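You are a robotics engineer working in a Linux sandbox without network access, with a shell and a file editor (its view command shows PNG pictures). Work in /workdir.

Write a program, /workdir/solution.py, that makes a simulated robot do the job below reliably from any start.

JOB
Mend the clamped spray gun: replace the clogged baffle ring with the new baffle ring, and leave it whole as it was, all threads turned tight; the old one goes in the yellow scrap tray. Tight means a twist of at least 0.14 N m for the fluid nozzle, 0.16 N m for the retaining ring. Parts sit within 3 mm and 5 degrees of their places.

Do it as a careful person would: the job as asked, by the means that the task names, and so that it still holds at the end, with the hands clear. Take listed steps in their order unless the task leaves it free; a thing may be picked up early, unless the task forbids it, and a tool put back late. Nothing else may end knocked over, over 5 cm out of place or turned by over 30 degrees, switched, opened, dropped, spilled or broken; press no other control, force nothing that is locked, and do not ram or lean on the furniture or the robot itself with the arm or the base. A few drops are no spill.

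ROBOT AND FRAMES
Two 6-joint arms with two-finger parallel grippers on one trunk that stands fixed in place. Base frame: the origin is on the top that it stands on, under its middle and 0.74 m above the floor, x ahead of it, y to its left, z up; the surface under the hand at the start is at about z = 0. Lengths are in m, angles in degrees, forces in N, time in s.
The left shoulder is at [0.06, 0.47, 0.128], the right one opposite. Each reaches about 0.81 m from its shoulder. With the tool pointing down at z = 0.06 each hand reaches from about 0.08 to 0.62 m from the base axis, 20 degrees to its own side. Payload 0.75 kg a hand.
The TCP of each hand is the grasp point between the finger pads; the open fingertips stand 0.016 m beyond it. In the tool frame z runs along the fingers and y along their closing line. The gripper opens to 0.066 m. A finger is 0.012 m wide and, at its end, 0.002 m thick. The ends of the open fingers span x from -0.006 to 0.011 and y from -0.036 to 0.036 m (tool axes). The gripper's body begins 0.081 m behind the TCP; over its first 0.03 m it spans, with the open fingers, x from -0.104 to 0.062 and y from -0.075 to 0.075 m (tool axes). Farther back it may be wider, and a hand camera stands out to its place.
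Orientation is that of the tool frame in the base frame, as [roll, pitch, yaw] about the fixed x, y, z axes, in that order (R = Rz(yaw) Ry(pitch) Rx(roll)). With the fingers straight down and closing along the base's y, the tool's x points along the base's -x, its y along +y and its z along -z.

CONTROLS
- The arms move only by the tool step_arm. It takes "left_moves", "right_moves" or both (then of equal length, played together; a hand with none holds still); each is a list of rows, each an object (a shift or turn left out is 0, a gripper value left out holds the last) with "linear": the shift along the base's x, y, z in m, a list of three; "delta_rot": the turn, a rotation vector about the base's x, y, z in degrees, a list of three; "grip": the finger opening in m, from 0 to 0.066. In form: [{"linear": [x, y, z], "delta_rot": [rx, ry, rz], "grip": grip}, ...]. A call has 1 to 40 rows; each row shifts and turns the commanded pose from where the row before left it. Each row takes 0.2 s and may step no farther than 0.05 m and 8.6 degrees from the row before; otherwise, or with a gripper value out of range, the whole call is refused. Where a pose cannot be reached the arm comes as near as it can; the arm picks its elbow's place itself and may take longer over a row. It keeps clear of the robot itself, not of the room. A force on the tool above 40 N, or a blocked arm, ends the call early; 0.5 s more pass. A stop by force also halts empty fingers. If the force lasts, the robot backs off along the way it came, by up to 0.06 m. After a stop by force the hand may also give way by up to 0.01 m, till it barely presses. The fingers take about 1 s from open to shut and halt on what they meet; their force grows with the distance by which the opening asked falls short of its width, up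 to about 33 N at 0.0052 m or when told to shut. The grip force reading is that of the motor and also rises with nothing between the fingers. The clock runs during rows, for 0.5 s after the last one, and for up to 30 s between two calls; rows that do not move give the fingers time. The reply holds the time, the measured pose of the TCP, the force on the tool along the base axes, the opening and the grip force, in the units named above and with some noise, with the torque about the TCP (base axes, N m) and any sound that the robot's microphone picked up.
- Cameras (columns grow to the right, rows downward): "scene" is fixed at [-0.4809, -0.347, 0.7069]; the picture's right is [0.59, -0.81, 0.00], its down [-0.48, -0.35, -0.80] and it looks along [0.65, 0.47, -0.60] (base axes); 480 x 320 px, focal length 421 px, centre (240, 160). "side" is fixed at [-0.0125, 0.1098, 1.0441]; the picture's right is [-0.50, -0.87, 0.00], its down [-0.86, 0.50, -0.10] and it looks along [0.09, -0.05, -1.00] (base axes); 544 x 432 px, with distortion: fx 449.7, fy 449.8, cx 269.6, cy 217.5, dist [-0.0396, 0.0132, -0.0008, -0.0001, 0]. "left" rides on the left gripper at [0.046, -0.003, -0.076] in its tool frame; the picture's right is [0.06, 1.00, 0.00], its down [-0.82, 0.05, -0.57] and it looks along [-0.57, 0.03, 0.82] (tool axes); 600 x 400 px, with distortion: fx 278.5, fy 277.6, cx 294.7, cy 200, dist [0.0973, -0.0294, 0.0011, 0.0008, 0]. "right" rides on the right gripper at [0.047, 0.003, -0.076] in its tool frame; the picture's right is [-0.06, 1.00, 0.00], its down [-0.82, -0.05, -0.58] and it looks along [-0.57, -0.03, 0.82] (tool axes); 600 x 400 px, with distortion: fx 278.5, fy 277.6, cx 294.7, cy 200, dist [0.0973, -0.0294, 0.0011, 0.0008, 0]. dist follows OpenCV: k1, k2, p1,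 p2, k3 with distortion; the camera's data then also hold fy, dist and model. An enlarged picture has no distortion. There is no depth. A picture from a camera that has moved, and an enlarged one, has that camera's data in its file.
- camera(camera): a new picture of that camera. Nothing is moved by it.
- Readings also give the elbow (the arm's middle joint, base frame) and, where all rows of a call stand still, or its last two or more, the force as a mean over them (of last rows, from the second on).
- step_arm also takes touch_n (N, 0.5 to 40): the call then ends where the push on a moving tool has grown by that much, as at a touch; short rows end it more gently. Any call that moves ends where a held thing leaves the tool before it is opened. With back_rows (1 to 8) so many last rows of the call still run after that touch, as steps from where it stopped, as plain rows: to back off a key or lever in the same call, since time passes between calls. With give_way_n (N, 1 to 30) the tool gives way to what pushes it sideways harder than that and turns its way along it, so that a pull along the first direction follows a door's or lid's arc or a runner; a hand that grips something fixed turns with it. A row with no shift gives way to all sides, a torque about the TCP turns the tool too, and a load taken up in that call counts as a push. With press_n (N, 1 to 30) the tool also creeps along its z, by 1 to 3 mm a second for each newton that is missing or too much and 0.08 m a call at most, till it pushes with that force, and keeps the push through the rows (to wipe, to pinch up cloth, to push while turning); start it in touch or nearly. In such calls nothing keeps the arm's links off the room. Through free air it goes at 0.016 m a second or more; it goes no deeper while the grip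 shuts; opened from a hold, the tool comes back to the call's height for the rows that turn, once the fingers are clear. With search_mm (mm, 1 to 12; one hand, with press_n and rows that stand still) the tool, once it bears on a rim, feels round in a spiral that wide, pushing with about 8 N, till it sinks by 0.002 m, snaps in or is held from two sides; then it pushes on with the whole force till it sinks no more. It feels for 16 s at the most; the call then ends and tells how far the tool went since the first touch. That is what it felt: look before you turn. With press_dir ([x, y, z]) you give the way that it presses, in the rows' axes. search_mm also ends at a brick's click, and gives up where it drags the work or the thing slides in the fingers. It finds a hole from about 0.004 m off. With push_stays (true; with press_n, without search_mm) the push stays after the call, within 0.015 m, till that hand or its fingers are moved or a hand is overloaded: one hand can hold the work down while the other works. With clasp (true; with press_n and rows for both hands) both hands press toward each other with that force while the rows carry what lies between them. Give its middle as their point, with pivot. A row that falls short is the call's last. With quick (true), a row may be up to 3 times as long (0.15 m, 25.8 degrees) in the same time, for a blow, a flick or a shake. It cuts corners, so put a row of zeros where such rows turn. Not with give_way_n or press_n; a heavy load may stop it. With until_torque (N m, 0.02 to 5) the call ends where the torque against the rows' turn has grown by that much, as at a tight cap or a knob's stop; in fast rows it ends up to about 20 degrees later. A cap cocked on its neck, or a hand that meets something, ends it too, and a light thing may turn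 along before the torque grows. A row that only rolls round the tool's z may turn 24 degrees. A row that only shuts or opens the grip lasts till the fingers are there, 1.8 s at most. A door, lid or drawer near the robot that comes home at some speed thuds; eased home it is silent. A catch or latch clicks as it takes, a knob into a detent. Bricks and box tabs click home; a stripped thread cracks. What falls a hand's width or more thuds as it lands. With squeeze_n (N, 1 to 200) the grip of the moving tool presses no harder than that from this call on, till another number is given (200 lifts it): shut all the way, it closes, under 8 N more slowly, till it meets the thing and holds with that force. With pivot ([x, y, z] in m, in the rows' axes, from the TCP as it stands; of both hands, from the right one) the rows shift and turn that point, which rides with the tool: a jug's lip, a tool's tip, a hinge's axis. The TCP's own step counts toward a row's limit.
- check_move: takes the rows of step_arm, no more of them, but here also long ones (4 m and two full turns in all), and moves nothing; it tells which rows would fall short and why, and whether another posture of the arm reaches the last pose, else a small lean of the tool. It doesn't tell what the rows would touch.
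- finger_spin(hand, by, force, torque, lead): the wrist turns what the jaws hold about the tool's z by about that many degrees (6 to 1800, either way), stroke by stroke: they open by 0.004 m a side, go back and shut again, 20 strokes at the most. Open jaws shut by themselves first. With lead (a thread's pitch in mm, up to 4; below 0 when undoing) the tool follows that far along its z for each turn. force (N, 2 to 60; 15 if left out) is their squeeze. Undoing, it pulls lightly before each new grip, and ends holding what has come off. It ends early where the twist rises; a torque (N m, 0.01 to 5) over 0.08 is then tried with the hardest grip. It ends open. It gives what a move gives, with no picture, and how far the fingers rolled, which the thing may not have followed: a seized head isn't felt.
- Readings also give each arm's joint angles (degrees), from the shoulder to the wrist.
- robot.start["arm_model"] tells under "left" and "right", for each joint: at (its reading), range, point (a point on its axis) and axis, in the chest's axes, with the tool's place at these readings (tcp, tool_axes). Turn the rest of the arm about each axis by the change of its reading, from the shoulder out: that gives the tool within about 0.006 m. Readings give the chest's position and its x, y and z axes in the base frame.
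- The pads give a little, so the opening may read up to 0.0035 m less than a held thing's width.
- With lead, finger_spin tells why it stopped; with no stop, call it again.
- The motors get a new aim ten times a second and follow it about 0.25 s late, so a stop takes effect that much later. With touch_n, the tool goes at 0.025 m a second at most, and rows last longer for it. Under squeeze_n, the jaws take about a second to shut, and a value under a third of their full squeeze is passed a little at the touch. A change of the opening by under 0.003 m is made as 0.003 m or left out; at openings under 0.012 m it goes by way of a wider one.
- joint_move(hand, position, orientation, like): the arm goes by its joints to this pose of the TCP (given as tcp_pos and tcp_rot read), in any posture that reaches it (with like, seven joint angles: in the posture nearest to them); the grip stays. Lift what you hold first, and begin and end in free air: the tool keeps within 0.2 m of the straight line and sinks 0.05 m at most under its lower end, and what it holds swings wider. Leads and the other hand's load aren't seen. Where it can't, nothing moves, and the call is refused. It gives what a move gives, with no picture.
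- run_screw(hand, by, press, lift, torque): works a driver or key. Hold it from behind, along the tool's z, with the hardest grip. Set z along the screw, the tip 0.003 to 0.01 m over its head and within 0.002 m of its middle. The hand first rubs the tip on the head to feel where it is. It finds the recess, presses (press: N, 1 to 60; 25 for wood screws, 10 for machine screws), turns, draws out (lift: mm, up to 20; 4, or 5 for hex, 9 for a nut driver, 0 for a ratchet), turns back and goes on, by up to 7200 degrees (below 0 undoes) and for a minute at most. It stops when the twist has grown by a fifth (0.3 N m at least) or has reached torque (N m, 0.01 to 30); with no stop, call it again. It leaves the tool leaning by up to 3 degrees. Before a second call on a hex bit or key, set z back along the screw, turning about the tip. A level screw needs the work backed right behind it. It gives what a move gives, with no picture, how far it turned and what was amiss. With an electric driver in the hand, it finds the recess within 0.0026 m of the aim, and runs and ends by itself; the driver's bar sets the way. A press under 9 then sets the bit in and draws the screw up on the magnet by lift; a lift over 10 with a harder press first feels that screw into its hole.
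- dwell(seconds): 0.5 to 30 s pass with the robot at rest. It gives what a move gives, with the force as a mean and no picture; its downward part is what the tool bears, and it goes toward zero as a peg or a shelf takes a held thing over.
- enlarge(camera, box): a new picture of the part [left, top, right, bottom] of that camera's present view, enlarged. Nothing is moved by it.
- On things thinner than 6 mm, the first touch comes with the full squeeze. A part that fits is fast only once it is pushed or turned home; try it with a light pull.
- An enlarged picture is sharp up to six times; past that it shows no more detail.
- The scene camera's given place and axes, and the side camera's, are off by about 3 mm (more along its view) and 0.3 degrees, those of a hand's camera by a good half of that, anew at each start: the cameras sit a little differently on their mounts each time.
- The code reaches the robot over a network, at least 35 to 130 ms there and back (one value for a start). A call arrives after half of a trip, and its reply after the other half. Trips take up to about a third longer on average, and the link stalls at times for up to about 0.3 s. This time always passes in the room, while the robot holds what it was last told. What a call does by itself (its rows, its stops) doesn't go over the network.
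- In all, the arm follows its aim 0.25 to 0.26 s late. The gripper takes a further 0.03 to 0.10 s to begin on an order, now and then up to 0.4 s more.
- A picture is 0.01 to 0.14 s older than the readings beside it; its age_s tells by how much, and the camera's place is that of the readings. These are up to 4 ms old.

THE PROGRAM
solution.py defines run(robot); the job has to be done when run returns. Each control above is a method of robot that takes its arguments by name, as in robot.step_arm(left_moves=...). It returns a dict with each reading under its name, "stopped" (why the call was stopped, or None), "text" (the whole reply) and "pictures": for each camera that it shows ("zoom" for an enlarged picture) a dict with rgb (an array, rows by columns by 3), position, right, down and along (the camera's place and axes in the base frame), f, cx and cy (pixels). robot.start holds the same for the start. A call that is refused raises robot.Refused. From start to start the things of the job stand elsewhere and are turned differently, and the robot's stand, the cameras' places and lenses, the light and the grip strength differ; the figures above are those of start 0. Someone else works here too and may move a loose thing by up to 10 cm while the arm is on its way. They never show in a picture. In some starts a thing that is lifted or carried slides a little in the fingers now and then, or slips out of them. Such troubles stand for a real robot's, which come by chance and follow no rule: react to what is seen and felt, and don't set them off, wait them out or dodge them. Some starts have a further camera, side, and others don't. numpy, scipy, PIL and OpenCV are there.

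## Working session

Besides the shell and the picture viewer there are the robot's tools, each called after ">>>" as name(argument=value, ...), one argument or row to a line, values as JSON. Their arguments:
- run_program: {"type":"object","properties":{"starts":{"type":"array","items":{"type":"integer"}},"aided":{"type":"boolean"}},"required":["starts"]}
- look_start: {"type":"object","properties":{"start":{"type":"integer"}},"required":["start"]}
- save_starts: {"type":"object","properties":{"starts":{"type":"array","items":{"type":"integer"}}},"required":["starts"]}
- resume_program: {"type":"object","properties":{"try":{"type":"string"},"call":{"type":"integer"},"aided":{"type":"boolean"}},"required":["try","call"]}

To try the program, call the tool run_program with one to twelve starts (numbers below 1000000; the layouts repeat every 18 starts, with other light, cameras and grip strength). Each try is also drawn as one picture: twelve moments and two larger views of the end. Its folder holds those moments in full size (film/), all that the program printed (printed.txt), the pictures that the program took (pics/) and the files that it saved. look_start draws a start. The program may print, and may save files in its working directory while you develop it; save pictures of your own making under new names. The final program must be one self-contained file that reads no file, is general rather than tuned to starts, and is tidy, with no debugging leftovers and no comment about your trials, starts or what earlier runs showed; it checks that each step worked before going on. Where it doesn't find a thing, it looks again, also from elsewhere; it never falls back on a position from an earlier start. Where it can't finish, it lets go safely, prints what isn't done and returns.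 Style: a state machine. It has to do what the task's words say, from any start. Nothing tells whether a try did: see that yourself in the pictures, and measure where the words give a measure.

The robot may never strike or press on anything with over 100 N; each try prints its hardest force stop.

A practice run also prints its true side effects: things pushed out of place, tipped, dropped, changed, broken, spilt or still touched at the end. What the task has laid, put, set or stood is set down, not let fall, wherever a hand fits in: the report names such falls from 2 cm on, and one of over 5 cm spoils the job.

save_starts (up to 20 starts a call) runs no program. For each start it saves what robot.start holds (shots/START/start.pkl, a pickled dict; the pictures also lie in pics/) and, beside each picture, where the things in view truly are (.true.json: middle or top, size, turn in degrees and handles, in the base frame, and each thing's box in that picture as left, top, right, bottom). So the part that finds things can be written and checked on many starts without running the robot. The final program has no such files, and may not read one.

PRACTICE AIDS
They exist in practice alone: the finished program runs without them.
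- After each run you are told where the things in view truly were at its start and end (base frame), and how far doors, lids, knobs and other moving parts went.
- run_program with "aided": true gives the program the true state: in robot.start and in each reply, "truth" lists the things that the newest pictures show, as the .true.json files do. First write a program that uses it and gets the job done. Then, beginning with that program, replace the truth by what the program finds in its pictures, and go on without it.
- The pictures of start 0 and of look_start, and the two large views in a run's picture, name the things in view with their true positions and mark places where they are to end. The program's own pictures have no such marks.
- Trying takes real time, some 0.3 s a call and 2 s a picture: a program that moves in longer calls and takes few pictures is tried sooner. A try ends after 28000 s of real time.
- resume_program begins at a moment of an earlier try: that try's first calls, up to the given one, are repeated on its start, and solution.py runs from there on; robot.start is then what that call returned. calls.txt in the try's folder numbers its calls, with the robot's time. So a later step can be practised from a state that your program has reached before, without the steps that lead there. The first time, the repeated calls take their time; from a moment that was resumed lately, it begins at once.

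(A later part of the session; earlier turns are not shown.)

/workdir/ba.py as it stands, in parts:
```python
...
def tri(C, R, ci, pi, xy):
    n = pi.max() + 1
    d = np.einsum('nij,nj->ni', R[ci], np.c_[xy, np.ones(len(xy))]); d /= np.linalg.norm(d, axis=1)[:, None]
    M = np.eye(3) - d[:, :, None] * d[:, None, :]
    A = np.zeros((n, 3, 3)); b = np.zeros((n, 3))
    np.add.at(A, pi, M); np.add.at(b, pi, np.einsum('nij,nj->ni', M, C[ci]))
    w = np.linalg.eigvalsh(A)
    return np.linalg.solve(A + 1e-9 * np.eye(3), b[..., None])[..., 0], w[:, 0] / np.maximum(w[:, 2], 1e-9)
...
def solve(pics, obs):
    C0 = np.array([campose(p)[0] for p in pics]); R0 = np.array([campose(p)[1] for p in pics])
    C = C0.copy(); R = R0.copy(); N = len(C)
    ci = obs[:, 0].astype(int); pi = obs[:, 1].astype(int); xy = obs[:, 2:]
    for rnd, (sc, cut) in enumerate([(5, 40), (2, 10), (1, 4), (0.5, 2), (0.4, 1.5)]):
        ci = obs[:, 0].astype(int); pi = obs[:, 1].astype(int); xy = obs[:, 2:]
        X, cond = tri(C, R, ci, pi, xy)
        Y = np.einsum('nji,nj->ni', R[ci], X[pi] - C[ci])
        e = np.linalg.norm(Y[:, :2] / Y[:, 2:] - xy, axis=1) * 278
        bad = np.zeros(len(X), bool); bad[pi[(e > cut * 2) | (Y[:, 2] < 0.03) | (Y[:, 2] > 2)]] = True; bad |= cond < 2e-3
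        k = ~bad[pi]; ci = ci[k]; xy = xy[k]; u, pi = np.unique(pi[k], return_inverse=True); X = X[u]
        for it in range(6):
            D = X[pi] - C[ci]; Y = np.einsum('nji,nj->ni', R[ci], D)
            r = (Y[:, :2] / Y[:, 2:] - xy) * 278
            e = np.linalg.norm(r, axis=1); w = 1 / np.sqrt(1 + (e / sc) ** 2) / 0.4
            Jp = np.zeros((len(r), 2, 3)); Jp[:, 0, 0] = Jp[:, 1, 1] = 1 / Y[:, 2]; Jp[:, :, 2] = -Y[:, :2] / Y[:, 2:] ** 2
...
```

View /workdir/view/a.png

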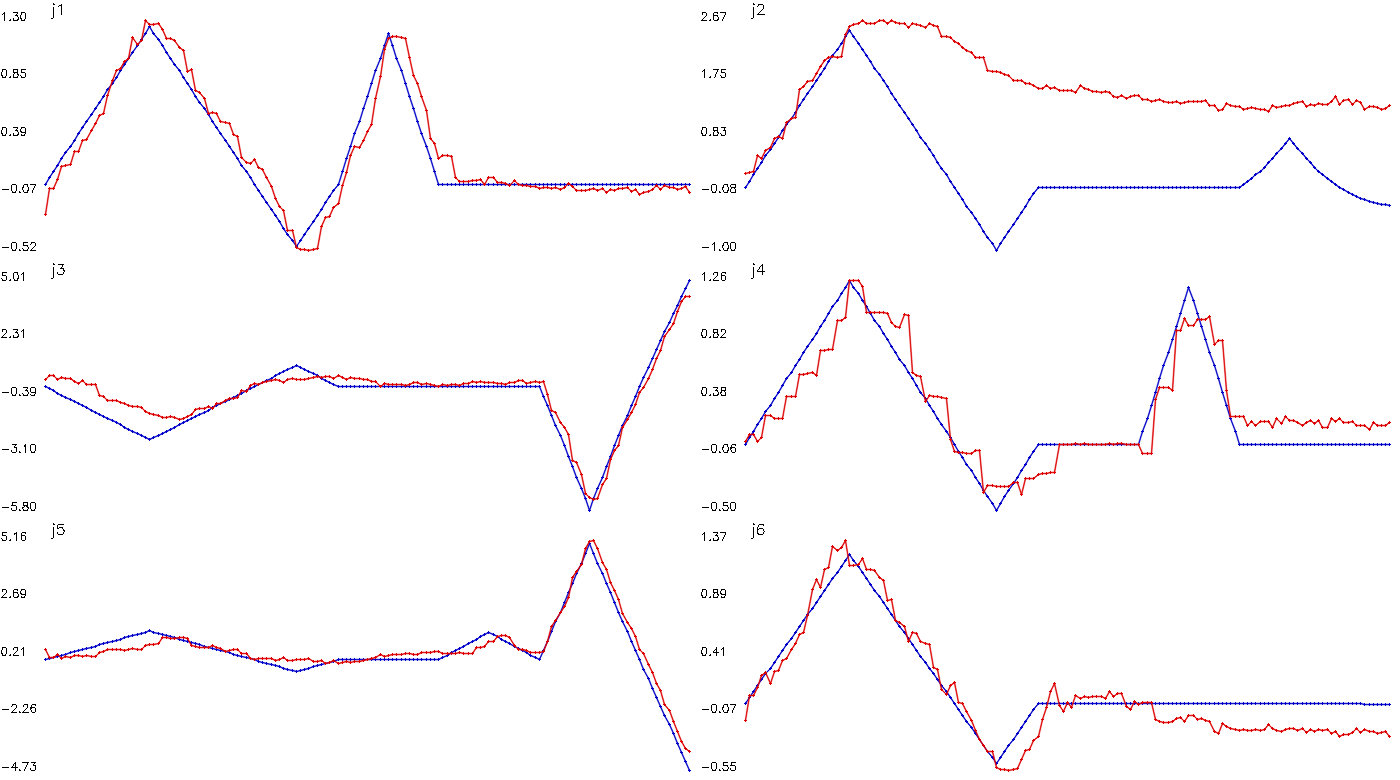

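```bash
mkdir -p /workdir/src; cd /workdir; cat > src/a_head.py <<'EOF'
"""Mend the clamped spray gun: change its baffle ring and put the nose together again."""
import cv2
import numpy as np
import scipy.sparse as sparse
from scipy.spatial.transform import Rotation

UP = np.array([0.0, 0.0, 1.0])
MM = 0.001


class Trouble(Exception):
    """A step did not work and cannot be put right."""


# ---------------------------------------------------------------- geometry

def turn(vector):
    return Rotation.from_rotvec(vector).as_matrix()


def turn_of(matrix):
    return Rotation.from_matrix(matrix).as_rotvec()


def unit(v):
    return v / np.linalg.norm(v, axis=-1, keepdims=True)


def nearest_rotation(matrix):
    u, _, v = np.linalg.svd(matrix)
    return u @ v


def cross_matrix(v):
    return np.cross(np.eye(3), v[..., None, :])


def wrap(angle, period=360.0):
    return (angle + period / 2) % period - period / 2


def heading(degrees):
    return np.array([np.cos(np.radians(degrees)), np.sin(np.radians(degrees)), 0.0])


def angle_between(a, b):
    return float(np.degrees(np.arctan2(np.linalg.norm(np.cross(a, b)), np.dot(a, b))))


def swing(a, b):
    """The shortest rotation that takes direction a to direction b."""
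    axis = np.cross(a, b)
    size = np.linalg.norm(axis)
    return np.eye(3) if size < 1e-9 else turn(axis / size * np.radians(angle_between(a, b)))


def pointing_down(yaw):
    """Tool axes with the fingers straight down and the hand camera looking toward that heading."""
    return turn(UP * np.radians(yaw)) @ np.diag([-1.0, 1.0, -1.0])


def yaw_of(axes):
    return float(np.degrees(np.arctan2(-axes[0, 1], axes[1, 1])))


def at(xy, z):
    return np.array([xy[0], xy[1], z], float)
EOF
cat > src/b_arm.py <<'EOF'


# ---------------------------------------------------------------- the arms

class Arm:
    """One arm: its kinematics, what calibration adds to them, and motion that allows for joint friction.

    `q` are the joint readings, `pose()` is where the tool truly is. `slack` tells where each
    motor's aim lies within the band in which friction holds its joint still.
    """

    JOINTS = [0, 1, 3, 4, 5, 6]
    ROW_SHIFT, ROW_TURN = 0.03, 7.0

    def __init__(self, robot, name):
        self.robot, self.name = robot, name
        model = robot.start['arm_model'][name]
        chest = np.array(robot.start['chest position'])
        self.q_home = np.radians(model['at'])[self.JOINTS]
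        self.limits = np.radians(model['range'])[self.JOINTS]
        self.points = np.array(model['point'])[self.JOINTS] + chest
        self.axes = unit(np.array(model['axis'])[self.JOINTS])
        self.home = np.array(model['tcp']) + chest, nearest_rotation(np.array(model['tool_axes']).T)
        picture = robot.start['pictures'][name]
        self.mount = (self.home[1].T @ (picture['position'] - self.home[0]), self.home[1].T @ camera_axes(picture))
        self.errors = np.zeros(14)      # joint offsets, camera shift and turn, sag of shoulder and elbow
        self.slack = np.zeros(6)
        self.q = self.q_home.copy()
        self.read(robot.start)

    # -- kinematics

    def chain(self, q):
        """Tool position and axes, and each joint's point and axis, at these angles."""
        rot, shift, points, axes = np.eye(3), np.zeros(3), [], []
        for point, axis, joint in zip(self.points, self.axes, turn(self.axes * (q - self.q_home)[:, None])):
            points.append(rot @ point + shift)
            axes.append(rot @ axis)
            shift = shift + rot @ (point - joint @ point)
            rot = rot @ joint
        return rot @ self.home[0] + shift, rot @ self.home[1], np.array(points), np.array(axes)

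    def inverse(self, position, axes, q):
        q = q.copy()
        for _ in range(40):
            p, r, points, joint_axes = self.chain(q)
            miss = np.r_[position - p, turn_of(axes @ r.T)]
            if np.abs(miss).max() < 1e-6:
                return q
            jac = np.vstack([np.cross(joint_axes, p - points).T, joint_axes.T])
            step = np.linalg.solve(jac.T @ jac + 1e-7 * np.eye(6), jac.T @ miss)
            q += step * min(1.0, 0.4 / np.abs(step).max())
        return None

    def load(self, q):
        """Rough gravity torques on the shoulder and the elbow."""
        p, r, points, axes = self.chain(q)
        masses = np.array([1.0, 0.3, 0.8, 0.4, 0.8])
        places = np.array([(points[1] + points[2]) / 2, points[2], points[3], points[4], p - 0.12 * r[:, 2]])
        return np.array([-9.81 * masses[k:] @ np.cross(places[k:] - points[j], UP) @ axes[j] for j, k in ((1, 0), (2, 2))])

    def true_angles(self, q):
        return q + self.errors[:6] + np.r_[0, self.errors[12:] * self.load(q), 0, 0, 0]

    def pose(self, q=None):
        return self.chain(self.true_angles(self.q if q is None else q))[:2]

    def camera_pose(self, q):
        p, r = self.pose(q)
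        return p + r @ (self.mount[0] + self.errors[6:9]), r @ turn(self.errors[9:12]) @ self.mount[1]

    def angles_for(self, position, axes, near):
        """The readings at which the tool truly has this pose, or None where it is out of reach."""
        true = self.inverse(position, axes, self.true_angles(near))
        if true is None:
            return None
        q = true - (self.true_angles(true) - true)
        margin = np.radians([3, 3, 3, 3, 1.5, 3])
        return q if np.all((q > self.limits[:, 0] + margin) & (q < self.limits[:, 1] - margin)) else None

    def friction(self, q):
        """How far each joint hangs beyond its aim, and half the width of the band in which it sticks."""
        shoulder, elbow = self.load(q)
        return (np.radians([0, 0.14 * shoulder, 0.06 * elbow, 0, 0, 0]),
                np.radians([0.12, 0.5 + 0.05 * abs(shoulder), 0.5, 0.15, 0.3, 0.15]))

    # -- talking to the robot

    def read(self, reply):
        self.reply = reply
        guess = np.radians(reply[self.name + '_joint angles'])[self.JOINTS]
        axes = Rotation.from_euler('xyz', reply[self.name + '_tcp_rot'], degrees=True).as_matrix()
        exact = self.inverse(np.array(reply[self.name + '_tcp_pos']), axes, guess)
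        self.q = guess if exact is None or np.abs(exact - guess).max() > 0.01 else (exact + guess) / 2
        self.opening = reply[self.name + '_opening']

    def aim(self):
        return self.q - self.friction(self.q)[0] + self.slack

    def track(self, aim):
        hang, band = self.friction(self.q)
        self.slack = np.clip(aim + hang - self.q, -1.3 * band, 1.3 * band)

    def send(self, aims, grip=None, **options):
        """Take the motors' aim through these joint angles, one row each."""
        p0, r0 = self.chain(self.aim())[:2]
        rows = []
        for aim in aims:
            p, r = self.chain(aim)[:2]
            rows.append({'linear': (p - p0).tolist(), 'delta_rot': np.degrees(turn_of(r @ r0.T)).tolist()})
            p0, r0 = p, r
        if grip is not None:
            rows[0]['grip'] = float(grip)
        for first in range(0, len(rows), 40):
            self.read(self.robot.step_arm(**{self.name + '_moves': rows[first:first + 40]}, **options))
            if self.reply['stopped']:
                self.slack = np.zeros(6)
                return False
        self.track(aims[-1])
        return True

    def call(self, control, **arguments):
        """A control that moves the arm by itself."""
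        self.read(getattr(self.robot, control)(hand=self.name, **arguments))
        self.slack = np.zeros(6)
        return self.reply

    # -- motion

    def line(self, poses, step=ROW_SHIFT):
        """Joint angles along straight lines through these true poses, or None if one is out of reach."""
        (p0, r0), q, path = self.pose(), self.q, []
        for p1, r1 in poses:
            spin = wrap(yaw_of(r1) - yaw_of(r0))
            roll = q[5] - np.radians(spin) * np.sign(self.chain(q)[3][5] @ -UP)
            if not self.limits[5, 0] + 0.1 < roll < self.limits[5, 1] - 0.1:
                spin -= 360 * np.sign(spin)
            lean = turn_of(r1 @ (turn(UP * np.radians(spin)) @ r0).T)
            count = np.ceil(max(np.linalg.norm(p1 - p0) / step, 1,
                                np.hypot(spin, np.degrees(np.linalg.norm(lean))) / self.ROW_TURN))
            for t in np.arange(1, count + 1) / count:
                q = self.angles_for(p0 + t * (p1 - p0), turn(t * lean) @ turn(UP * np.radians(t * spin)) @ r0, q)
                if q is None:
                    return None
                path.append(q)
            p0, r0 = p1, r1
        return path

    def follow(self, path, grip=None, **options):
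        """Lead each joint along the path by its friction, so that the tool itself keeps to the path."""
        aims, before, slack = [], self.q, self.slack
        for q in path:
            hang, band = self.friction(q)
            slack = np.clip(slack + 6 * (q - before), -band, band)
            if not aims:
                aims.append(before - self.friction(before)[0] + slack)
            aims.append(q - hang + slack)
            before = q
        return self.send(aims, grip, **options)

    def move(self, *poses, step=ROW_SHIFT, grip=None, **options):
        path = self.line(poses, step)
        if path is None:
            raise Trouble('the %s arm cannot reach %s' % (self.name, np.round(poses[-1][0], 3)))
        return self.follow(path, grip, **options)

    def miss(self, position, axes):
        p, r = self.pose()
        return position - p, np.degrees(turn_of(axes @ r.T))

    def settle(self, position, axes, across=0.5 * MM, along=1.0 * MM, degrees=0.7, tries=14):
        """Nudge the joints till the tool is that near to the pose. The allowance widens with each nudge."""
        for attempt in range(tries + 1):
            shift, twist = self.miss(position, axes)
            depth = shift @ axes[:, 2]
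            excess = max(np.linalg.norm(shift - depth * axes[:, 2]) / across, abs(depth) / along,
                         np.linalg.norm(twist) / degrees)
            if excess < 1 + max(0, attempt - 5) / 8 or attempt == tries:
                return excess < 2.5
            p, r, points, joint_axes = self.chain(self.true_angles(self.q))
            weights = np.r_[[1 / across] * 2, 1 / along, [1 / np.radians(degrees)] * 3]
            jac = np.vstack([r.T @ np.cross(joint_axes, p - points).T, joint_axes.T]) * weights[:, None]
            wanted = np.r_[r.T @ shift, np.radians(twist)] * weights
            step = self.fewest_joints(jac, wanted)
            hang, band = self.friction(self.q + step)
            aim = self.q + step - hang + np.where(step == 0, 0.5 * self.slack, np.sign(step) * band)
            aim += np.where(step * self.slack > 0, np.sign(step) * np.maximum(np.abs(self.slack) - band, 0), 0)
            count = int(np.abs(aim - self.aim()).max() / np.radians(1.0)) + 1
            if not self.send(np.linspace(self.aim(), aim, count + 1)[1:]):
                return False

    @staticmethod
    def fewest_joints(jac, wanted):
        """A correction that leaves alone the joints it can do without, since a joint that slips, jumps."""
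        used = list(range(6))
        while len(used) > 1:
            trials = [[j for j in used if j != out] for out in used]
            rests = [np.linalg.norm(wanted - jac[:, t] @ np.linalg.lstsq(jac[:, t], wanted, rcond=None)[0]) for t in trials]
            if min(rests) > 0.55:
                break
            used = trials[int(np.argmin(rests))]
        step = np.zeros(6)
        step[used] = np.linalg.lstsq(jac[:, used], wanted, rcond=None)[0]
        return step

    def relax(self):
        """Put each aim in the middle of its band, where the joint does not creep."""
        self.send([self.q - self.friction(self.q)[0] + 0.3 * self.slack])

    def grip(self, opening, **options):
        aim = self.aim()
        self.read(self.robot.step_arm(**{self.name + '_moves': [{'grip': float(opening)}]}, **options))
        self.track(aim)

    # -- the hand camera

    def look(self, box=None):
        """A picture from the hand camera, or an enlarged part of it, placed where the camera truly is."""
        if box is None:
            picture = self.robot.camera(camera=self.name)['pictures'][self.name]
        else:
            picture = self.robot.enlarge(camera=self.name, box=box)['pictures']['zoom']
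        axes = camera_axes(picture) @ self.mount[1].T
        q = self.inverse(picture['position'] - axes @ self.mount[0], axes, self.q)
        return View(picture, self, self.q if q is None else q)
EOF
cat > src/c_view.py <<'EOF'


# ---------------------------------------------------------------- pictures

def camera_axes(picture):
    return nearest_rotation(np.array([picture['right'], picture['down'], picture['along']]).T)


class View:
    """A picture with its camera. Pixel (0, 0) is the middle of the first pixel."""

    def __init__(self, picture, arm=None, q=None):
        self.rgb, self.arm, self.q = np.asarray(picture['rgb']), arm, q
        self.focal = np.array([picture['f'], picture.get('fy', picture['f'])], float)
        self.centre = np.array([picture['cx'], picture['cy']], float) - 0.5
        self.dist = np.array(picture.get('dist', np.zeros(5)), float)
        self.size = np.array(self.rgb.shape[1::-1])
        self.position, self.axes = np.array(picture['position'], float), camera_axes(picture)
        self.place()

    def place(self):
        if self.arm is not None:
            self.position, self.axes = self.arm.camera_pose(self.q)

    def pixels(self, points):
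        local = (points - self.position) @ self.axes
        depth = np.maximum(local[..., 2], 1e-4)
        x, y = np.clip(local[..., 0] / depth, -2, 2), np.clip(local[..., 1] / depth, -1.2, 1.2)
        k1, k2, p1, p2, k3 = self.dist
        r2 = x * x + y * y
        gain = 1 + np.minimum(r2, 2) * (k1 + np.minimum(r2, 2) * k2) + k3 * r2 ** 3
        bent = np.stack([x * gain + 2 * p1 * x * y + p2 * (r2 + 2 * x * x),
                         y * gain + p1 * (r2 + 2 * y * y) + 2 * p2 * x * y], -1)
        return np.where(local[..., 2:] > 1e-4, self.centre + self.focal * bent, -1e4)

    def slopes(self, pixels):
        """Directions in the camera's own axes, as x / z and y / z."""
        bent = ((np.asarray(pixels, float) - self.centre) / self.focal).reshape(-1, 1, 2)
        return cv2.undistortPointsIter(bent, np.eye(3), self.dist, None, None, (3, 30, 1e-9)).reshape(-1, 2)

    def rays(self, pixels):
        slopes = self.slopes(pixels)
        return unit(np.c_[slopes, np.ones(len(slopes))] @ self.axes.T)

    def on_level(self, pixels, z):
        rays = self.rays(pixels)
        return self.position + rays * (z - self.position[2]) / rays[:, 2:]

    def inside(self, pixels, margin=0):
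        return np.all((pixels >= margin) & (pixels <= self.size - 1 - margin), axis=-1)
EOF
cat > src/d_calib.py <<'EOF'


# ---------------------------------------------------------------- calibration

def fixed_pixels(views):
    """The pixels that show the fingers: dark in all of one hand camera's pictures."""
    grey = np.array([cv2.GaussianBlur(cv2.cvtColor(v.rgb, cv2.COLOR_RGB2GRAY), (0, 0), 1.5) for v in views], float)
    dark = np.percentile(grey / np.percentile(grey, 80, axis=(1, 2))[:, None, None], 70, axis=0) < 0.5
    return cv2.dilate(dark.astype(np.uint8), np.ones((15, 15), np.uint8)) > 0


def features(view, hidden):
    grey = cv2.cvtColor(view.rgb, cv2.COLOR_RGB2GRAY)
    sift = cv2.SIFT_create(2000, contrastThreshold=0.008, enable_precise_upscale=True)
    points, marks = sift.detectAndCompute(grey, (~hidden).astype(np.uint8))
    if marks is None:
        return np.zeros((0, 2)), np.zeros((0, 128), np.float32)
    return view.slopes([p.pt for p in points]), np.sqrt(marks / np.maximum(marks.sum(1, keepdims=True), 1))


def matched_tracks(views, found):
    """Points seen in several pictures, as arrays of picture number, point number and direction."""
    first = np.cumsum([0] + [len(slopes) for slopes, _ in found])
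    links = []
    for i, (slopes_i, marks_i) in enumerate(found):
        for j, (slopes_j, marks_j) in enumerate(found[:i]):
            if min(len(slopes_i), len(slopes_j)) < 20 or views[i].axes[:, 2] @ views[j].axes[:, 2] < 0.45:
                continue
            likeness = marks_i @ marks_j.T
            best = likeness.argmax(1)
            gaps = np.sqrt(np.maximum(2 - 2 * np.partition(likeness, -2, axis=1)[:, -2:], 0))
            a = np.flatnonzero((likeness.argmax(0)[best] == np.arange(len(best))) & (gaps[:, 1] < 0.8 * gaps[:, 0]))
            ray_a = unit(np.c_[slopes_i[a], np.ones(len(a))] @ views[i].axes.T)
            ray_b = unit(np.c_[slopes_j[best[a]], np.ones(len(a))] @ views[j].axes.T)
            normal = unit(np.cross(views[i].position - views[j].position, ray_a))
            a = a[np.abs(np.sum(normal * ray_b, 1)) < 0.25]
            if len(a) < 14:
                continue
            _, good = cv2.findEssentialMat(slopes_i[a], slopes_j[best[a]], np.eye(3), cv2.USAC_MAGSAC, 0.999,
                                           0.9 / views[i].focal[0])
            if good is not None and good.sum() >= 12:
                a = a[good.ravel() > 0]
                links.append(np.c_[first[i] + a, first[j] + best[a]])
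    if not links:
        raise Trouble('the hand cameras see too little to calibrate the arms')
    links = np.vstack(links)
    graph = sparse.coo_matrix((np.ones(len(links)), links.T), (first[-1], first[-1]))
    point = sparse.csgraph.connected_components(graph, directed=False)[1]
    picture = np.repeat(np.arange(len(found)), np.diff(first))
    sightings = np.bincount(point)
    pictures = np.bincount(np.unique(point * len(found) + picture) // len(found))
    keep = ((sightings >= 2) & (sightings == pictures))[point]
    return picture[keep], np.unique(point[keep], return_inverse=True)[1], np.vstack([s for s, _ in found])[keep]


def triangulate(origins, rays, point):
    """For each point number the place nearest to its rays, and how well the rays fix it."""
    across = np.eye(3) - rays[:, :, None] * rays[:, None, :]
    normal, target = np.zeros((point.max() + 1, 3, 3)), np.zeros((point.max() + 1, 3, 1))
    np.add.at(normal, point, across)
    np.add.at(target, point, across @ origins[:, :, None])
    spread = np.linalg.eigvalsh(normal)
    return np.linalg.solve(normal + 1e-9 * np.eye(3), target)[..., 0], spread[:, 0] / spread[:, 2]


def block_matrix(blocks, columns, count):
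    """A sparse matrix whose k-th pair of rows holds blocks[k] at block column columns[k]."""
    return sparse.bsr_matrix((blocks, columns, np.arange(len(blocks) + 1)),
                             (2 * len(blocks), count * blocks.shape[2])).tocsr()


def error_jacobian(arm, q):
    """How the camera's place and turn change with each of the arm's errors."""
    _, r, points, axes = arm.chain(arm.true_angles(q))
    joints = np.vstack([np.cross(axes, arm.camera_pose(q)[0] - points).T, axes.T])
    return np.hstack([joints, np.kron(np.eye(2), r), joints[:, 1:3] * arm.load(q)])


def calibrate(arms, views):
    """Find both arms' errors by bundle adjustment over their hand cameras' pictures, with the top at z = 0.

    Gives the points that were reconstructed and how many of them each picture saw.
    """
    hidden = {arm: fixed_pixels([v for v in views if v.arm is arm]) for arm in arms}
    all_pictures, all_points, all_slopes = matched_tracks(views, [features(v, hidden[v.arm]) for v in views])
    count, focal = len(views), views[0].focal[0]
    places, axes = np.array([v.position for v in views]), np.array([v.axes for v in views])
    trust = np.r_[[1 / (0.2 * MM)] * 3, [1 / np.radians(0.05)] * 3]
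    prior = np.tile(1 / np.r_[np.radians([1.5, 1.5, 1.5, 3, 3, 1.5]), [2 * MM] * 3, np.radians([0.2] * 3), np.radians([0.04] * 2)], len(arms))
    for gate, soft, flat in ((40, 8, 0), (15, 3, 0), (5, 1.2, 0), (3, 0.7, 6 * MM), (2, 0.5, 3 * MM), (1.5, 0.4, 1.5 * MM)):
        rays = unit(np.einsum('nij,nj->ni', axes[all_pictures], np.c_[all_slopes, np.ones(len(all_slopes))]))
        cloud, spread = triangulate(places[all_pictures], rays, all_points)
        local = np.einsum('nji,nj->ni', axes[all_pictures], cloud[all_points] - places[all_pictures])
        wrong = np.linalg.norm(local[:, :2] / local[:, 2:] - all_slopes, axis=1) * focal > gate
        dropped = spread < 2e-3
        dropped[all_points[wrong | (local[:, 2] < 0.04) | (local[:, 2] > 1.5)]] = True
        keep = ~dropped[all_points]
        if keep.sum() < 100:
            raise Trouble('the hand cameras see too little to calibrate the arms')
        picture, slopes = all_pictures[keep], all_slopes[keep]
        kept, point = np.unique(all_points[keep], return_inverse=True)
        cloud = cloud[kept]
        for _ in range(4):
            offset = cloud[point] - places[picture]
            local = np.einsum('nji,nj->ni', axes[picture], offset)
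            miss = (local[:, :2] / local[:, 2:] - slopes) * focal
            weight = 2.5 / np.sqrt(1 + np.sum(miss ** 2, 1) / soft ** 2) * min(1, 1 / soft)
            lens = np.concatenate([np.eye(2) * np.ones((len(miss), 1, 1)), -(local[:, :2] / local[:, 2:])[..., None]], 2)
            by_point = (focal * weight / local[:, 2])[:, None, None] * lens @ axes[picture].transpose(0, 2, 1)
            cameras = block_matrix(np.concatenate([-by_point, by_point @ cross_matrix(offset)], 2), picture, count)
            points = block_matrix(by_point, point, len(cloud))
            miss = (miss * weight[:, None]).ravel()
            stiffness = np.tile(np.eye(3), (len(cloud), 1, 1))
            np.add.at(stiffness, point, by_point.transpose(0, 2, 1) @ by_point)
            pull = (points.T @ miss).reshape(-1, 3)
            if flat:
                level = np.exp(-(cloud[:, 2] / flat) ** 2) / flat ** 2
                stiffness[:, 2, 2] += level
                pull[:, 2] += level * cloud[:, 2]
            give = sparse.bsr_matrix((np.linalg.inv(stiffness), np.arange(len(cloud)), np.arange(len(cloud) + 1)))
            coupling = cameras.T @ points
            tie = np.zeros((6 * count, 6 * count + len(prior)))
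            strain = np.zeros(6 * count)
            for k, view in enumerate(views):
                rows, column = slice(6 * k, 6 * k + 6), 6 * count + 14 * arms.index(view.arm)
                view.place()
                strain[rows] = trust * np.r_[places[k] - view.position, turn_of(axes[k] @ view.axes.T)]
                tie[rows, rows] = np.diag(trust)
                tie[rows, column:column + 14] = -trust[:, None] * error_jacobian(view.arm, view.q)
            normal, gradient = tie.T @ tie + np.diag(np.r_[np.zeros(6 * count), prior ** 2]), tie.T @ strain
            normal[:6 * count, :6 * count] += (cameras.T @ cameras - coupling @ give @ coupling.T).toarray()
            gradient += np.r_[cameras.T @ miss - coupling @ (give @ pull.ravel()),
                              prior ** 2 * np.concatenate([arm.errors for arm in arms])]
            step = -np.linalg.solve(normal, gradient)
            moves = step[:6 * count].reshape(-1, 6)
            places, axes = places + moves[:, :3], turn(moves[:, 3:]) @ axes
            cloud = cloud - (give @ (pull.ravel() + coupling.T @ step[:6 * count])).reshape(-1, 3)
            for arm, change in zip(arms, step[6 * count:].reshape(-1, 14)):
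                arm.errors = arm.errors + change
    for view in views:
        view.place()
    return cloud, np.bincount(picture, minlength=count)
EOF
cat > devkit.py <<'EOF'
import pickle, sys, os, time, numpy as np
def load_src(names=None):
    import glob
    ns = {'__name__': 'srcmod'}
    import types
    m = types.ModuleType('srcmod'); sys.modules['srcmod'] = m
    for f in sorted(glob.glob('/workdir/src/*.py')):
        if names and os.path.basename(f)[0] not in names: continue
        exec(compile(open(f).read(), f, 'exec'), m.__dict__)
    return m
class Rec:
    """records the calls"""
    def __init__(s, robot):
        s.__dict__.update(r=robot, start=robot.start, Refused=robot.Refused, log=[('start', {}, robot.start)])
    def __getattr__(s, n):
        if n.startswith('__'): raise AttributeError(n)
        f = getattr(s.r, n)
        def g(**kw):
            r = f(**kw); s.log.append((n, kw, r)); return r
        return g
    def __reduce__(s): return (dict, ())
    def save(s): pickle.dump(s.log, open('log.pkl', 'wb'))
class Fake:
    def __init__(s, start): s.start = start
_f = None
def note(*a):
    global _f
    if _f is None: _f = open('notes.txt', 'w')
    print(*a, file=_f, flush=True)
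def extra(r):
    return [l for l in r['text'].split('\n') if not any(l.startswith(x) for x in ('left_', 'right_', 'chest', 'time_s', 'left joints', 'right joints'))]
np.set_printoptions(precision=2, suppress=True, linewidth=200)
EOF
cat > solution.py <<'EOF'
import sys; sys.path.insert(0, '/workdir')
from devkit import *
S = load_src(); globals().update({k: v for k, v in S.__dict__.items() if k[0] != '_'})
LEFT = [(0.22, 0.22, 0.32, 0), (0.16, 0.12, 0.30, -25), (0.16, 0.04, 0.24, 0), (0.16, 0.04, 0.24, -45), (0.18, 0.12, 0.26, -85), (0.25, 0.16, 0.30, -130), (0.26, 0.22, 0.30, -175),
        (0.20, 0.20, 0.24, -120), (0.12, 0.20, 0.22, -50), (0.08, 0.18, 0.20, 0), (0.12, 0.12, 0.23, 45), (0.17, 0.06, 0.25, 80), (0.17, 0.02, 0.24, 40), (0.22, 0.26, 0.32, 20)]
RIGHT = [(0.22, -0.22, 0.32, 0), (0.10, -0.2, 0.22, 0), (0.12, -0.2, 0.22, 45), (0.18, -0.12, 0.26, 85), (0.16, -0.03, 0.24, 45), (0.16, -0.02, 0.24, 0), (0.16, -0.05, 0.25, -45), (0.15, -0.10, 0.27, -80)]
def run(robot):
    robot = Rec(robot)
    try: go(robot)
    finally: robot.save()
def go(robot):
    T = {t['name']: t for t in robot.start['truth']}
    L, R = Arm(robot, 'left'), Arm(robot, 'right')
    views = []
    R.move((np.array([0.22, -0.33, 0.32]), pointing_down(0)))
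    for arm, tour in ((L, LEFT), (R, RIGHT)):
        for x, y, z, yaw in tour:
            ok = arm.move((np.array([x, y, z]), pointing_down(yaw)))
            note(arm.name, ok, arm.miss(np.array([x, y, z]), pointing_down(yaw))[0] * 1000, arm.reply[arm.name + '_elbow'], extra(arm.reply))
            views.append(arm.look())
    R.move((np.array([0.22, -0.33, 0.32]), pointing_down(0)))
    t = time.time()
    cloud, seen = calibrate([L, R], views)
    note(time.time() - t, seen)
    for a in (L, R): note(np.degrees(a.errors[:6]), a.errors[6:9] * 1000, np.degrees(a.errors[9:]))
    g = np.array(T['air cap']['centre'])
    for P, yaw in ((at(g, 0.24), 0), (at(g, 0.205), 0), (at(g, 0.205), -60), (at(g, 0.205), 60), (np.array([0.14, 0.2, 0.2]), 0), (np.array([0.14, 0.23, 0.1]), 0), (np.array([0.14, 0.23, 0.07]), 0), (np.array([0.14, 0.23, 0.1]), 0)):
        L.move((P, pointing_down(yaw)))
        n = len(robot.log); m0 = L.miss(P, pointing_down(yaw))
        ok = L.settle(P, pointing_down(yaw))
        m = L.miss(P, pointing_down(yaw)); n = len(robot.log) - n
        L.relax()
        note(ok, n, m0[0] * 1000, m[0] * 1000, m[1], L.miss(P, pointing_down(yaw))[0] * 1000)
        if P[1] < 0.1:
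            v = views[0]; v.q = L.q; v.place(); u = v.pixels(at(g, 0.155))
            L.look([int(u[0] - 110), max(0, int(u[1] - 70)), int(u[0] + 110), int(u[1] + 70)])
EOF
```

```text
(no output)
```

>>> run_program(
  starts=[0,9,16],
  aided=true,
)

```text
start 0: the program ran to its end; ended at 108 s after 94 calls; force stops 0; side effects: none; picture: runs/008_start0/film.png
truly, at the start (base frame, m): new baffle ring middle [0.111, 0.226, 0.017], turned -48.0 degrees; air cap middle [0.179, 0.04, 0.155], turned -90.0 degrees; retaining ring middle [0.179, 0.04, 0.136], turned -90.0 degrees; scrap top [0.135, -0.203, 0.004], turned -83.0 degrees; spray gun leaflet middle [0.397, 0.097, 0.133], turned -104.0 degrees; clamped spray gun middle [0.179, 0.01, 0.068], turned -90.0 degrees; gun parts board middle [0.143, 0.277, 0.014], turned -84.0 degrees; yellow scrap tray middle [0.135, -0.203, 0.015], turned -83.0 degrees
truly, at the end (base frame, m): new baffle ring middle [0.111, 0.226, 0.017], turned -48.0 degrees; air cap middle [0.179, 0.04, 0.155], turned -90.0 degrees; fluid nozzle middle [0.179, 0.04, 0.142], turned -90.0 degrees; retaining ring middle [0.179, 0.04, 0.136], turned -90.0 degrees; scrap top [0.135, -0.203, 0.004], turned -83.0 degrees; gun parts board middle [0.143, 0.277, 0.014], turned -84.0 degrees; clamped spray gun middle [0.179, 0.01, 0.068], turned -90.0 degrees; spray gun leaflet middle [0.397, 0.097, 0.133], turned -104.0 degrees; yellow scrap tray middle [0.135, -0.203, 0.015], turned -83.0 degrees

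start 9: the program ran to its end; ended at 126 s after 117 calls; force stops 0; side effects: none; picture: runs/008_start9/film.png
truly, at the start (base frame, m): new baffle ring middle [0.054, 0.267, 0.017], turned 144.0 degrees; air cap middle [0.129, -0.01, 0.155], turned -90.0 degrees; retaining ring middle [0.129, -0.01, 0.136], turned -90.0 degrees; scrap top [0.018, -0.258, 0.004], turned -122.0 degrees; spray gun leaflet middle [0.334, -0.066, 0.133], turned -88.0 degrees; clamped spray gun middle [0.129, -0.04, 0.068], turned -90.0 degrees; gun parts board middle [0.126, 0.241, 0.014], turned -88.0 degrees; yellow scrap tray middle [0.018, -0.258, 0.015], turned -122.0 degrees
truly, at the end (base frame, m): new baffle ring middle [0.054, 0.267, 0.017], turned 144.0 degrees; air cap middle [0.129, -0.01, 0.155], turned -90.0 degrees; fluid nozzle middle [0.129, -0.01, 0.142], turned -90.0 degrees; retaining ring middle [0.129, -0.01, 0.136], turned -90.0 degrees; scrap top [0.018, -0.258, 0.004], turned -122.0 degrees; gun parts board middle [0.126, 0.241, 0.014], turned -88.0 degrees; clamped spray gun middle [0.129, -0.04, 0.068], turned -90.0 degrees; spray gun leaflet middle [0.334, -0.066, 0.133], turned -88.0 degrees; yellow scrap tray middle [0.018, -0.258, 0.015], turned -122.0 degrees

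start 16: the program ran to its end; ended at 112 s after 101 calls; force stops 0; side effects: none; picture: runs/008_start16/film.png
truly, at the start (base frame, m): new baffle ring middle [0.123, 0.255, 0.017], turned -20.0 degrees; air cap middle [0.129, -0.01, 0.155], turned -90.0 degrees; retaining ring middle [0.129, -0.01, 0.136], turned -90.0 degrees; scrap top [0.035, -0.237, 0.004], turned -82.0 degrees; spray gun leaflet middle [0.306, -0.036, 0.133], turned -93.0 degrees; clamped spray gun middle [0.129, -0.04, 0.068], turned -90.0 degrees; gun parts board middle [0.077, 0.203, 0.014], turned -99.0 degrees; yellow scrap tray middle [0.035, -0.237, 0.015], turned -82.0 degrees
truly, at the end (base frame, m): new baffle ring middle [0.123, 0.255, 0.017], turned -20.0 degrees; air cap middle [0.129, -0.01, 0.155], turned -90.0 degrees; fluid nozzle middle [0.129, -0.01, 0.142], turned -90.0 degrees; retaining ring middle [0.129, -0.01, 0.136], turned -90.0 degrees; scrap top [0.035, -0.237, 0.004], turned -82.0 degrees; gun parts board middle [0.077, 0.203, 0.014], turned -99.0 degrees; clamped spray gun middle [0.129, -0.04, 0.068], turned -90.0 degrees; spray gun leaflet middle [0.306, -0.036, 0.133], turned -93.0 degrees; yellow scrap tray middle [0.035, -0.237, 0.015], turned -82.0 degrees
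```

```bash
cd /workdir; cat runs/008_start0/notes.txt;  for s in 9 16; do grep -v "True.*\[\]" runs/008_start$s/notes.txt; done
```

```text
left True [-2.28  1.41  1.3 ] [0.067, 0.4591, 0.4341] []
left True [-0.61 -0.07 -0.97] [0.08, 0.3999, 0.4249] []
left True [ 0.93 -0.16 -1.46] [0.092, 0.331, 0.398] []
left True [ 0.66  0.08 -0.83] [0.093, 0.329, 0.3968] []
left True [2.28 1.67 2.08] [0.0831, 0.4009, 0.425] []
left True [-0.17  0.01  1.55] [0.098, 0.408, 0.4252] []
left True [-4.45 -0.52  0.17] [0.0789, 0.4471, 0.4321] []
left True [-0.53 -0.52  0.89] [0.0619, 0.4659, 0.4339] []
left True [-0.15 -0.46  0.94] [0.0551, 0.4931, 0.4329] []
left True [ 0.34 -0.37  1.34] [0.0603, 0.477, 0.4341] []
left True [ 1.4  -0.66  1.58] [0.0689, 0.417, 0.4291] []
left True [ 0.42 -2.26 -1.33] [0.0931, 0.3491, 0.4071] []
left True [-0.48 -1.13 -2.27] [0.0999, 0.307, 0.384] []
left True [-0.28  1.91  0.73] [0.047, 0.4868, 0.4331] []
right True [1.98 1.51 0.63] [0.064, -0.4628, 0.434] []
right True [0.85 0.5  1.8 ] [0.0561, -0.4951, 0.4329] []
right True [ 0.65 -0.83  1.27] [0.055, -0.492, 0.433] []
right True [-0.17  0.82  1.47] [0.083, -0.4028, 0.4261] []
right True [-0.24  1.42 -2.86] [0.094, -0.3191, 0.3918] []
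right True [ 0.04  1.29 -2.42] [0.0961, -0.3081, 0.3851] []
right True [-1.78 -1.49  0.03] [0.092, -0.336, 0.401] []
right True [-0.32  1.91  1.22] [0.0798, -0.388, 0.4219] []
6.240111589431763 [319 523 357 542 410 319 161 347 418 350 409 299 458 280 438 287 295 272 451 287 386 294]
[-0.98  0.    0.35  2.21  2.44 -0.1 ] [-2.26 -1.08  1.69] [-0.17  0.1   0.01  0.01  0.01]
[ 0.89  0.28  0.3  -1.99  1.25  0.02] [-1.61  0.68  1.26] [ 0.02  0.08 -0.01  0.01  0.01]
True 2 [-1.67  0.73 -2.61] [0.26 0.13 0.32] [-0.34  0.03  0.26] [ 0.41 -0.61  0.4 ]
True 2 [-0.85 -0.13  0.78] [-0.27 -0.4   0.02] [-0.02  0.06  0.28] [-0.14  0.34 -0.1 ]
True 4 [ 1.29 -0.27 -0.71] [-0.25 -0.3   0.43] [ 0.05 -0.09  0.03] [-0.15 -0.56  0.79]
True 2 [ 1.31 -0.15 -1.35] [-0.07  0.09  0.41] [ 0.06  0.27 -0.36] [-0.17  0.61  0.27]
True 4 [-0.39  0.71  0.94] [ 0.05  0.23 -0.69] [-0.06 -0.01  0.03] [ 0.05  0.23 -0.74]
True 3 [-0.85  0.88 -2.59] [-0.13 -0.42  0.26] [0.12 0.04 0.26] [-0.22  0.5   0.23]
True 7 [ 0.49  0.49 -0.88] [-0.01  0.31  0.07] [-0.05  0.03  0.04] [ 0.2   0.55 -0.2 ]
True 4 [-1.   -0.37  2.56] [ 0.33  0.01 -0.23] [-0.18 -0.05  0.06] [ 0.24 -0.03 -0.28]
9.10840654373169 [411 546 383 414 402 308 174 360 449 469 516 369 455 415 209 202 227 180 248 292 282 155]
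[-1.08 -0.24  0.21  2.17 -0.43 -2.08] [-1.58  0.64  0.74] [0.15 0.02 0.03 0.   0.01]
[ 1.11 -0.24  0.31 -2.53 -2.05 -2.93] [ 0.5  -0.18  1.19] [-0.03 -0.15 -0.05  0.02  0.01]
True 13 [-0.16 -0.15 -2.58] [-0.69  0.23  0.63] [0.03 0.02 0.21] [-0.9  -0.4   1.17]
True 4 [-0.93  2.03  3.14] [ 0.05  0.14 -0.61] [0.13 0.   0.06] [-0.09  0.52  0.42]
True 1 [-0.1  -0.24 -1.09] [-0.27  0.17 -0.54] [0.14 0.17 0.09] [-0.15 -0.07 -0.54]
True 3 [ 0.09 -0.14  1.45] [ 0.17 -0.44 -0.66] [-0.08 -0.07 -0.08] [ 0.03  0.6  -0.15]
True 7 [ 0.93  1.17 -2.73] [-0.33 -0.17  0.45] [ 0.01 -0.31 -0.22] [-0.67 -0.18  0.39]
True 5 [-0.63 -0.07 -0.31] [0.36 0.19 0.01] [ 0.01 -0.23  0.08] [-0.01  0.1  -0.21]
True 10 [-0.75  0.73  0.76] [-0.12  0.45 -0.38] [0.05 0.07 0.14] [-0.11  0.4  -0.33]
True 8 [ 0.16 -0.32  1.53] [-0.21 -0.14  0.7 ] [ 0.03 -0.03 -0.03] [-0.35  0.34  0.27]
7.861483097076416 [412 469 370 294 325 271 202 291 407 317 434 349 327 375 275 268 322 216 319 299 254 253]
[ 0.08  0.15 -0.   -0.73  0.19  0.95] [ 0.21 -2.49  0.17] [ 0.04  0.08  0.   -0.   -0.01]
[-0.48  0.35 -0.11  2.14 -0.38 -2.68] [ 2.4  -2.58  0.66] [-0.12  0.05 -0.03 -0.    0.  ]
True 7 [-0.47 -1.33 -0.9 ] [-0.48  0.25  1.23] [-0.25  0.05  0.16] [-0.47  0.54  1.88]
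True 5 [0.38 1.58 2.37] [-0.24 -0.42  0.6 ] [-0.16  0.01  0.02] [-0.25 -0.19  1.12]
True 4 [0.18 0.52 0.56] [-0.49  0.    0.5 ] [-0.17  0.21  0.36] [-0.19  0.45  0.46]
True 6 [-0.11  0.65  1.37] [0.42 0.25 0.4 ] [-0.05 -0.14  0.13] [0.44 0.06 0.81]
True 5 [-0.84  1.86 -0.02] [-0.1   0.24 -0.35] [-0.04  0.14  0.06] [ 0.18  0.42 -0.4 ]
True 8 [ 0.86 -0.06  0.69] [-0.02  0.54 -0.38] [-0.   -0.14  0.03] [-0.42  0.39 -0.43]
True 0 [ 0.3  -0.35  0.88] [ 0.3  -0.35  0.88] [-0.21 -0.11  0.04] [ 0.36 -0.63  1.57]
True 0 [-0.13  0.32  0.85] [-0.13  0.32  0.85] [-0.08  0.08 -0.07] [-0.16  0.42 -0.  ]
```

```bash
cd /workdir; cat > chk1.py <<'EOF'
from devkit import *
S = load_src(); globals().update({k: v for k, v in S.__dict__.items() if k[0] != '_'})
ims = []
for run in sys.argv[1:]:
    log = pickle.load(open(run + '/log.pkl', 'rb'))
    rb = Fake(log[0][2]); A = {h: Arm(rb, h) for h in ('left', 'right')}
    def mk(h, p):
        a = A[h]; axes = camera_axes(p) @ a.mount[1].T
        return View(p, a, a.inverse(p['position'] - axes @ a.mount[0], axes, a.q))
    views = []; zooms = []
    for n, kw, r in log:
        if n == 'step_arm':
            for a in A.values(): a.read(r)
        if n == 'camera': views.append(mk(kw['camera'], r['pictures'][kw['camera']]))
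        if n == 'enlarge': zooms.append(mk(kw['camera'], r['pictures']['zoom']))
    cloud, seen = calibrate(list(A.values()), views)
    g = np.array([t['centre'] for t in log[0][2]['truth'] if t['name'] == 'air cap'][0])
    O = []; D = []
    for z in zooms:
        z.place(); u = z.pixels(at(g, 0.16)); im = z.rgb[:, :, ::-1].copy()
        b = cv2.GaussianBlur(z.rgb[..., 2].astype(np.float32), (0, 0), 1)
        x0, y0 = (u - 40).astype(int); w = b[y0:y0 + 80, x0:x0 + 80]
        n, lab, st, ce = cv2.connectedComponentsWithStats(cv2.morphologyEx((z.rgb[y0:y0+80,x0:x0+80].max(2) < 70).astype(np.uint8), cv2.MORPH_CLOSE, np.ones((21, 21))))
        k = 1 + np.argmin(np.linalg.norm(ce[1:] - 40, axis=1)); c = ce[k] + [x0, y0]
        O.append(z.position); D.append(z.rays([c])[0])
        cv2.drawMarker(im, tuple(int(t) for t in u), (0, 0, 255), 0, 15); cv2.drawMarker(im, tuple(int(t) for t in c), (0, 255, 0), 1, 9); ims.append(cv2.resize(im, None, fx=0.75, fy=0.75))
    X, _ = triangulate(np.array(O), np.array(D), np.zeros(len(O), int))
    print(run, X[0] * 1000, g * 1000, [np.linalg.norm(np.cross(X[0] - o, d)).round(5) * 1000 for o, d in zip(O, D)])
cv2.imwrite('view/a.png', np.vstack([np.hstack(ims[i:i + 4]) for i in range(0, len(ims), 4)]))
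EOF
python3 chk1.py runs/008_start{0,9,16}
```

```text
runs/008_start0 [184.53  40.57 161.  ] [179.  40. 155.] [np.float64(1.01), np.float64(0.76), np.float64(0.65), np.float64(1.16)]
runs/008_start9 [132.94 -11.61 161.35] [129. -10. 155.] [np.float64(0.3), np.float64(0.24000000000000002), np.float64(0.24000000000000002), np.float64(0.12000000000000001)]
runs/008_start16 [129.6   -9.23 160.93] [129. -10. 155.] [np.float64(0.06999999999999999), np.float64(0.15), np.float64(0.030000000000000002), np.float64(0.06999999999999999)]
```

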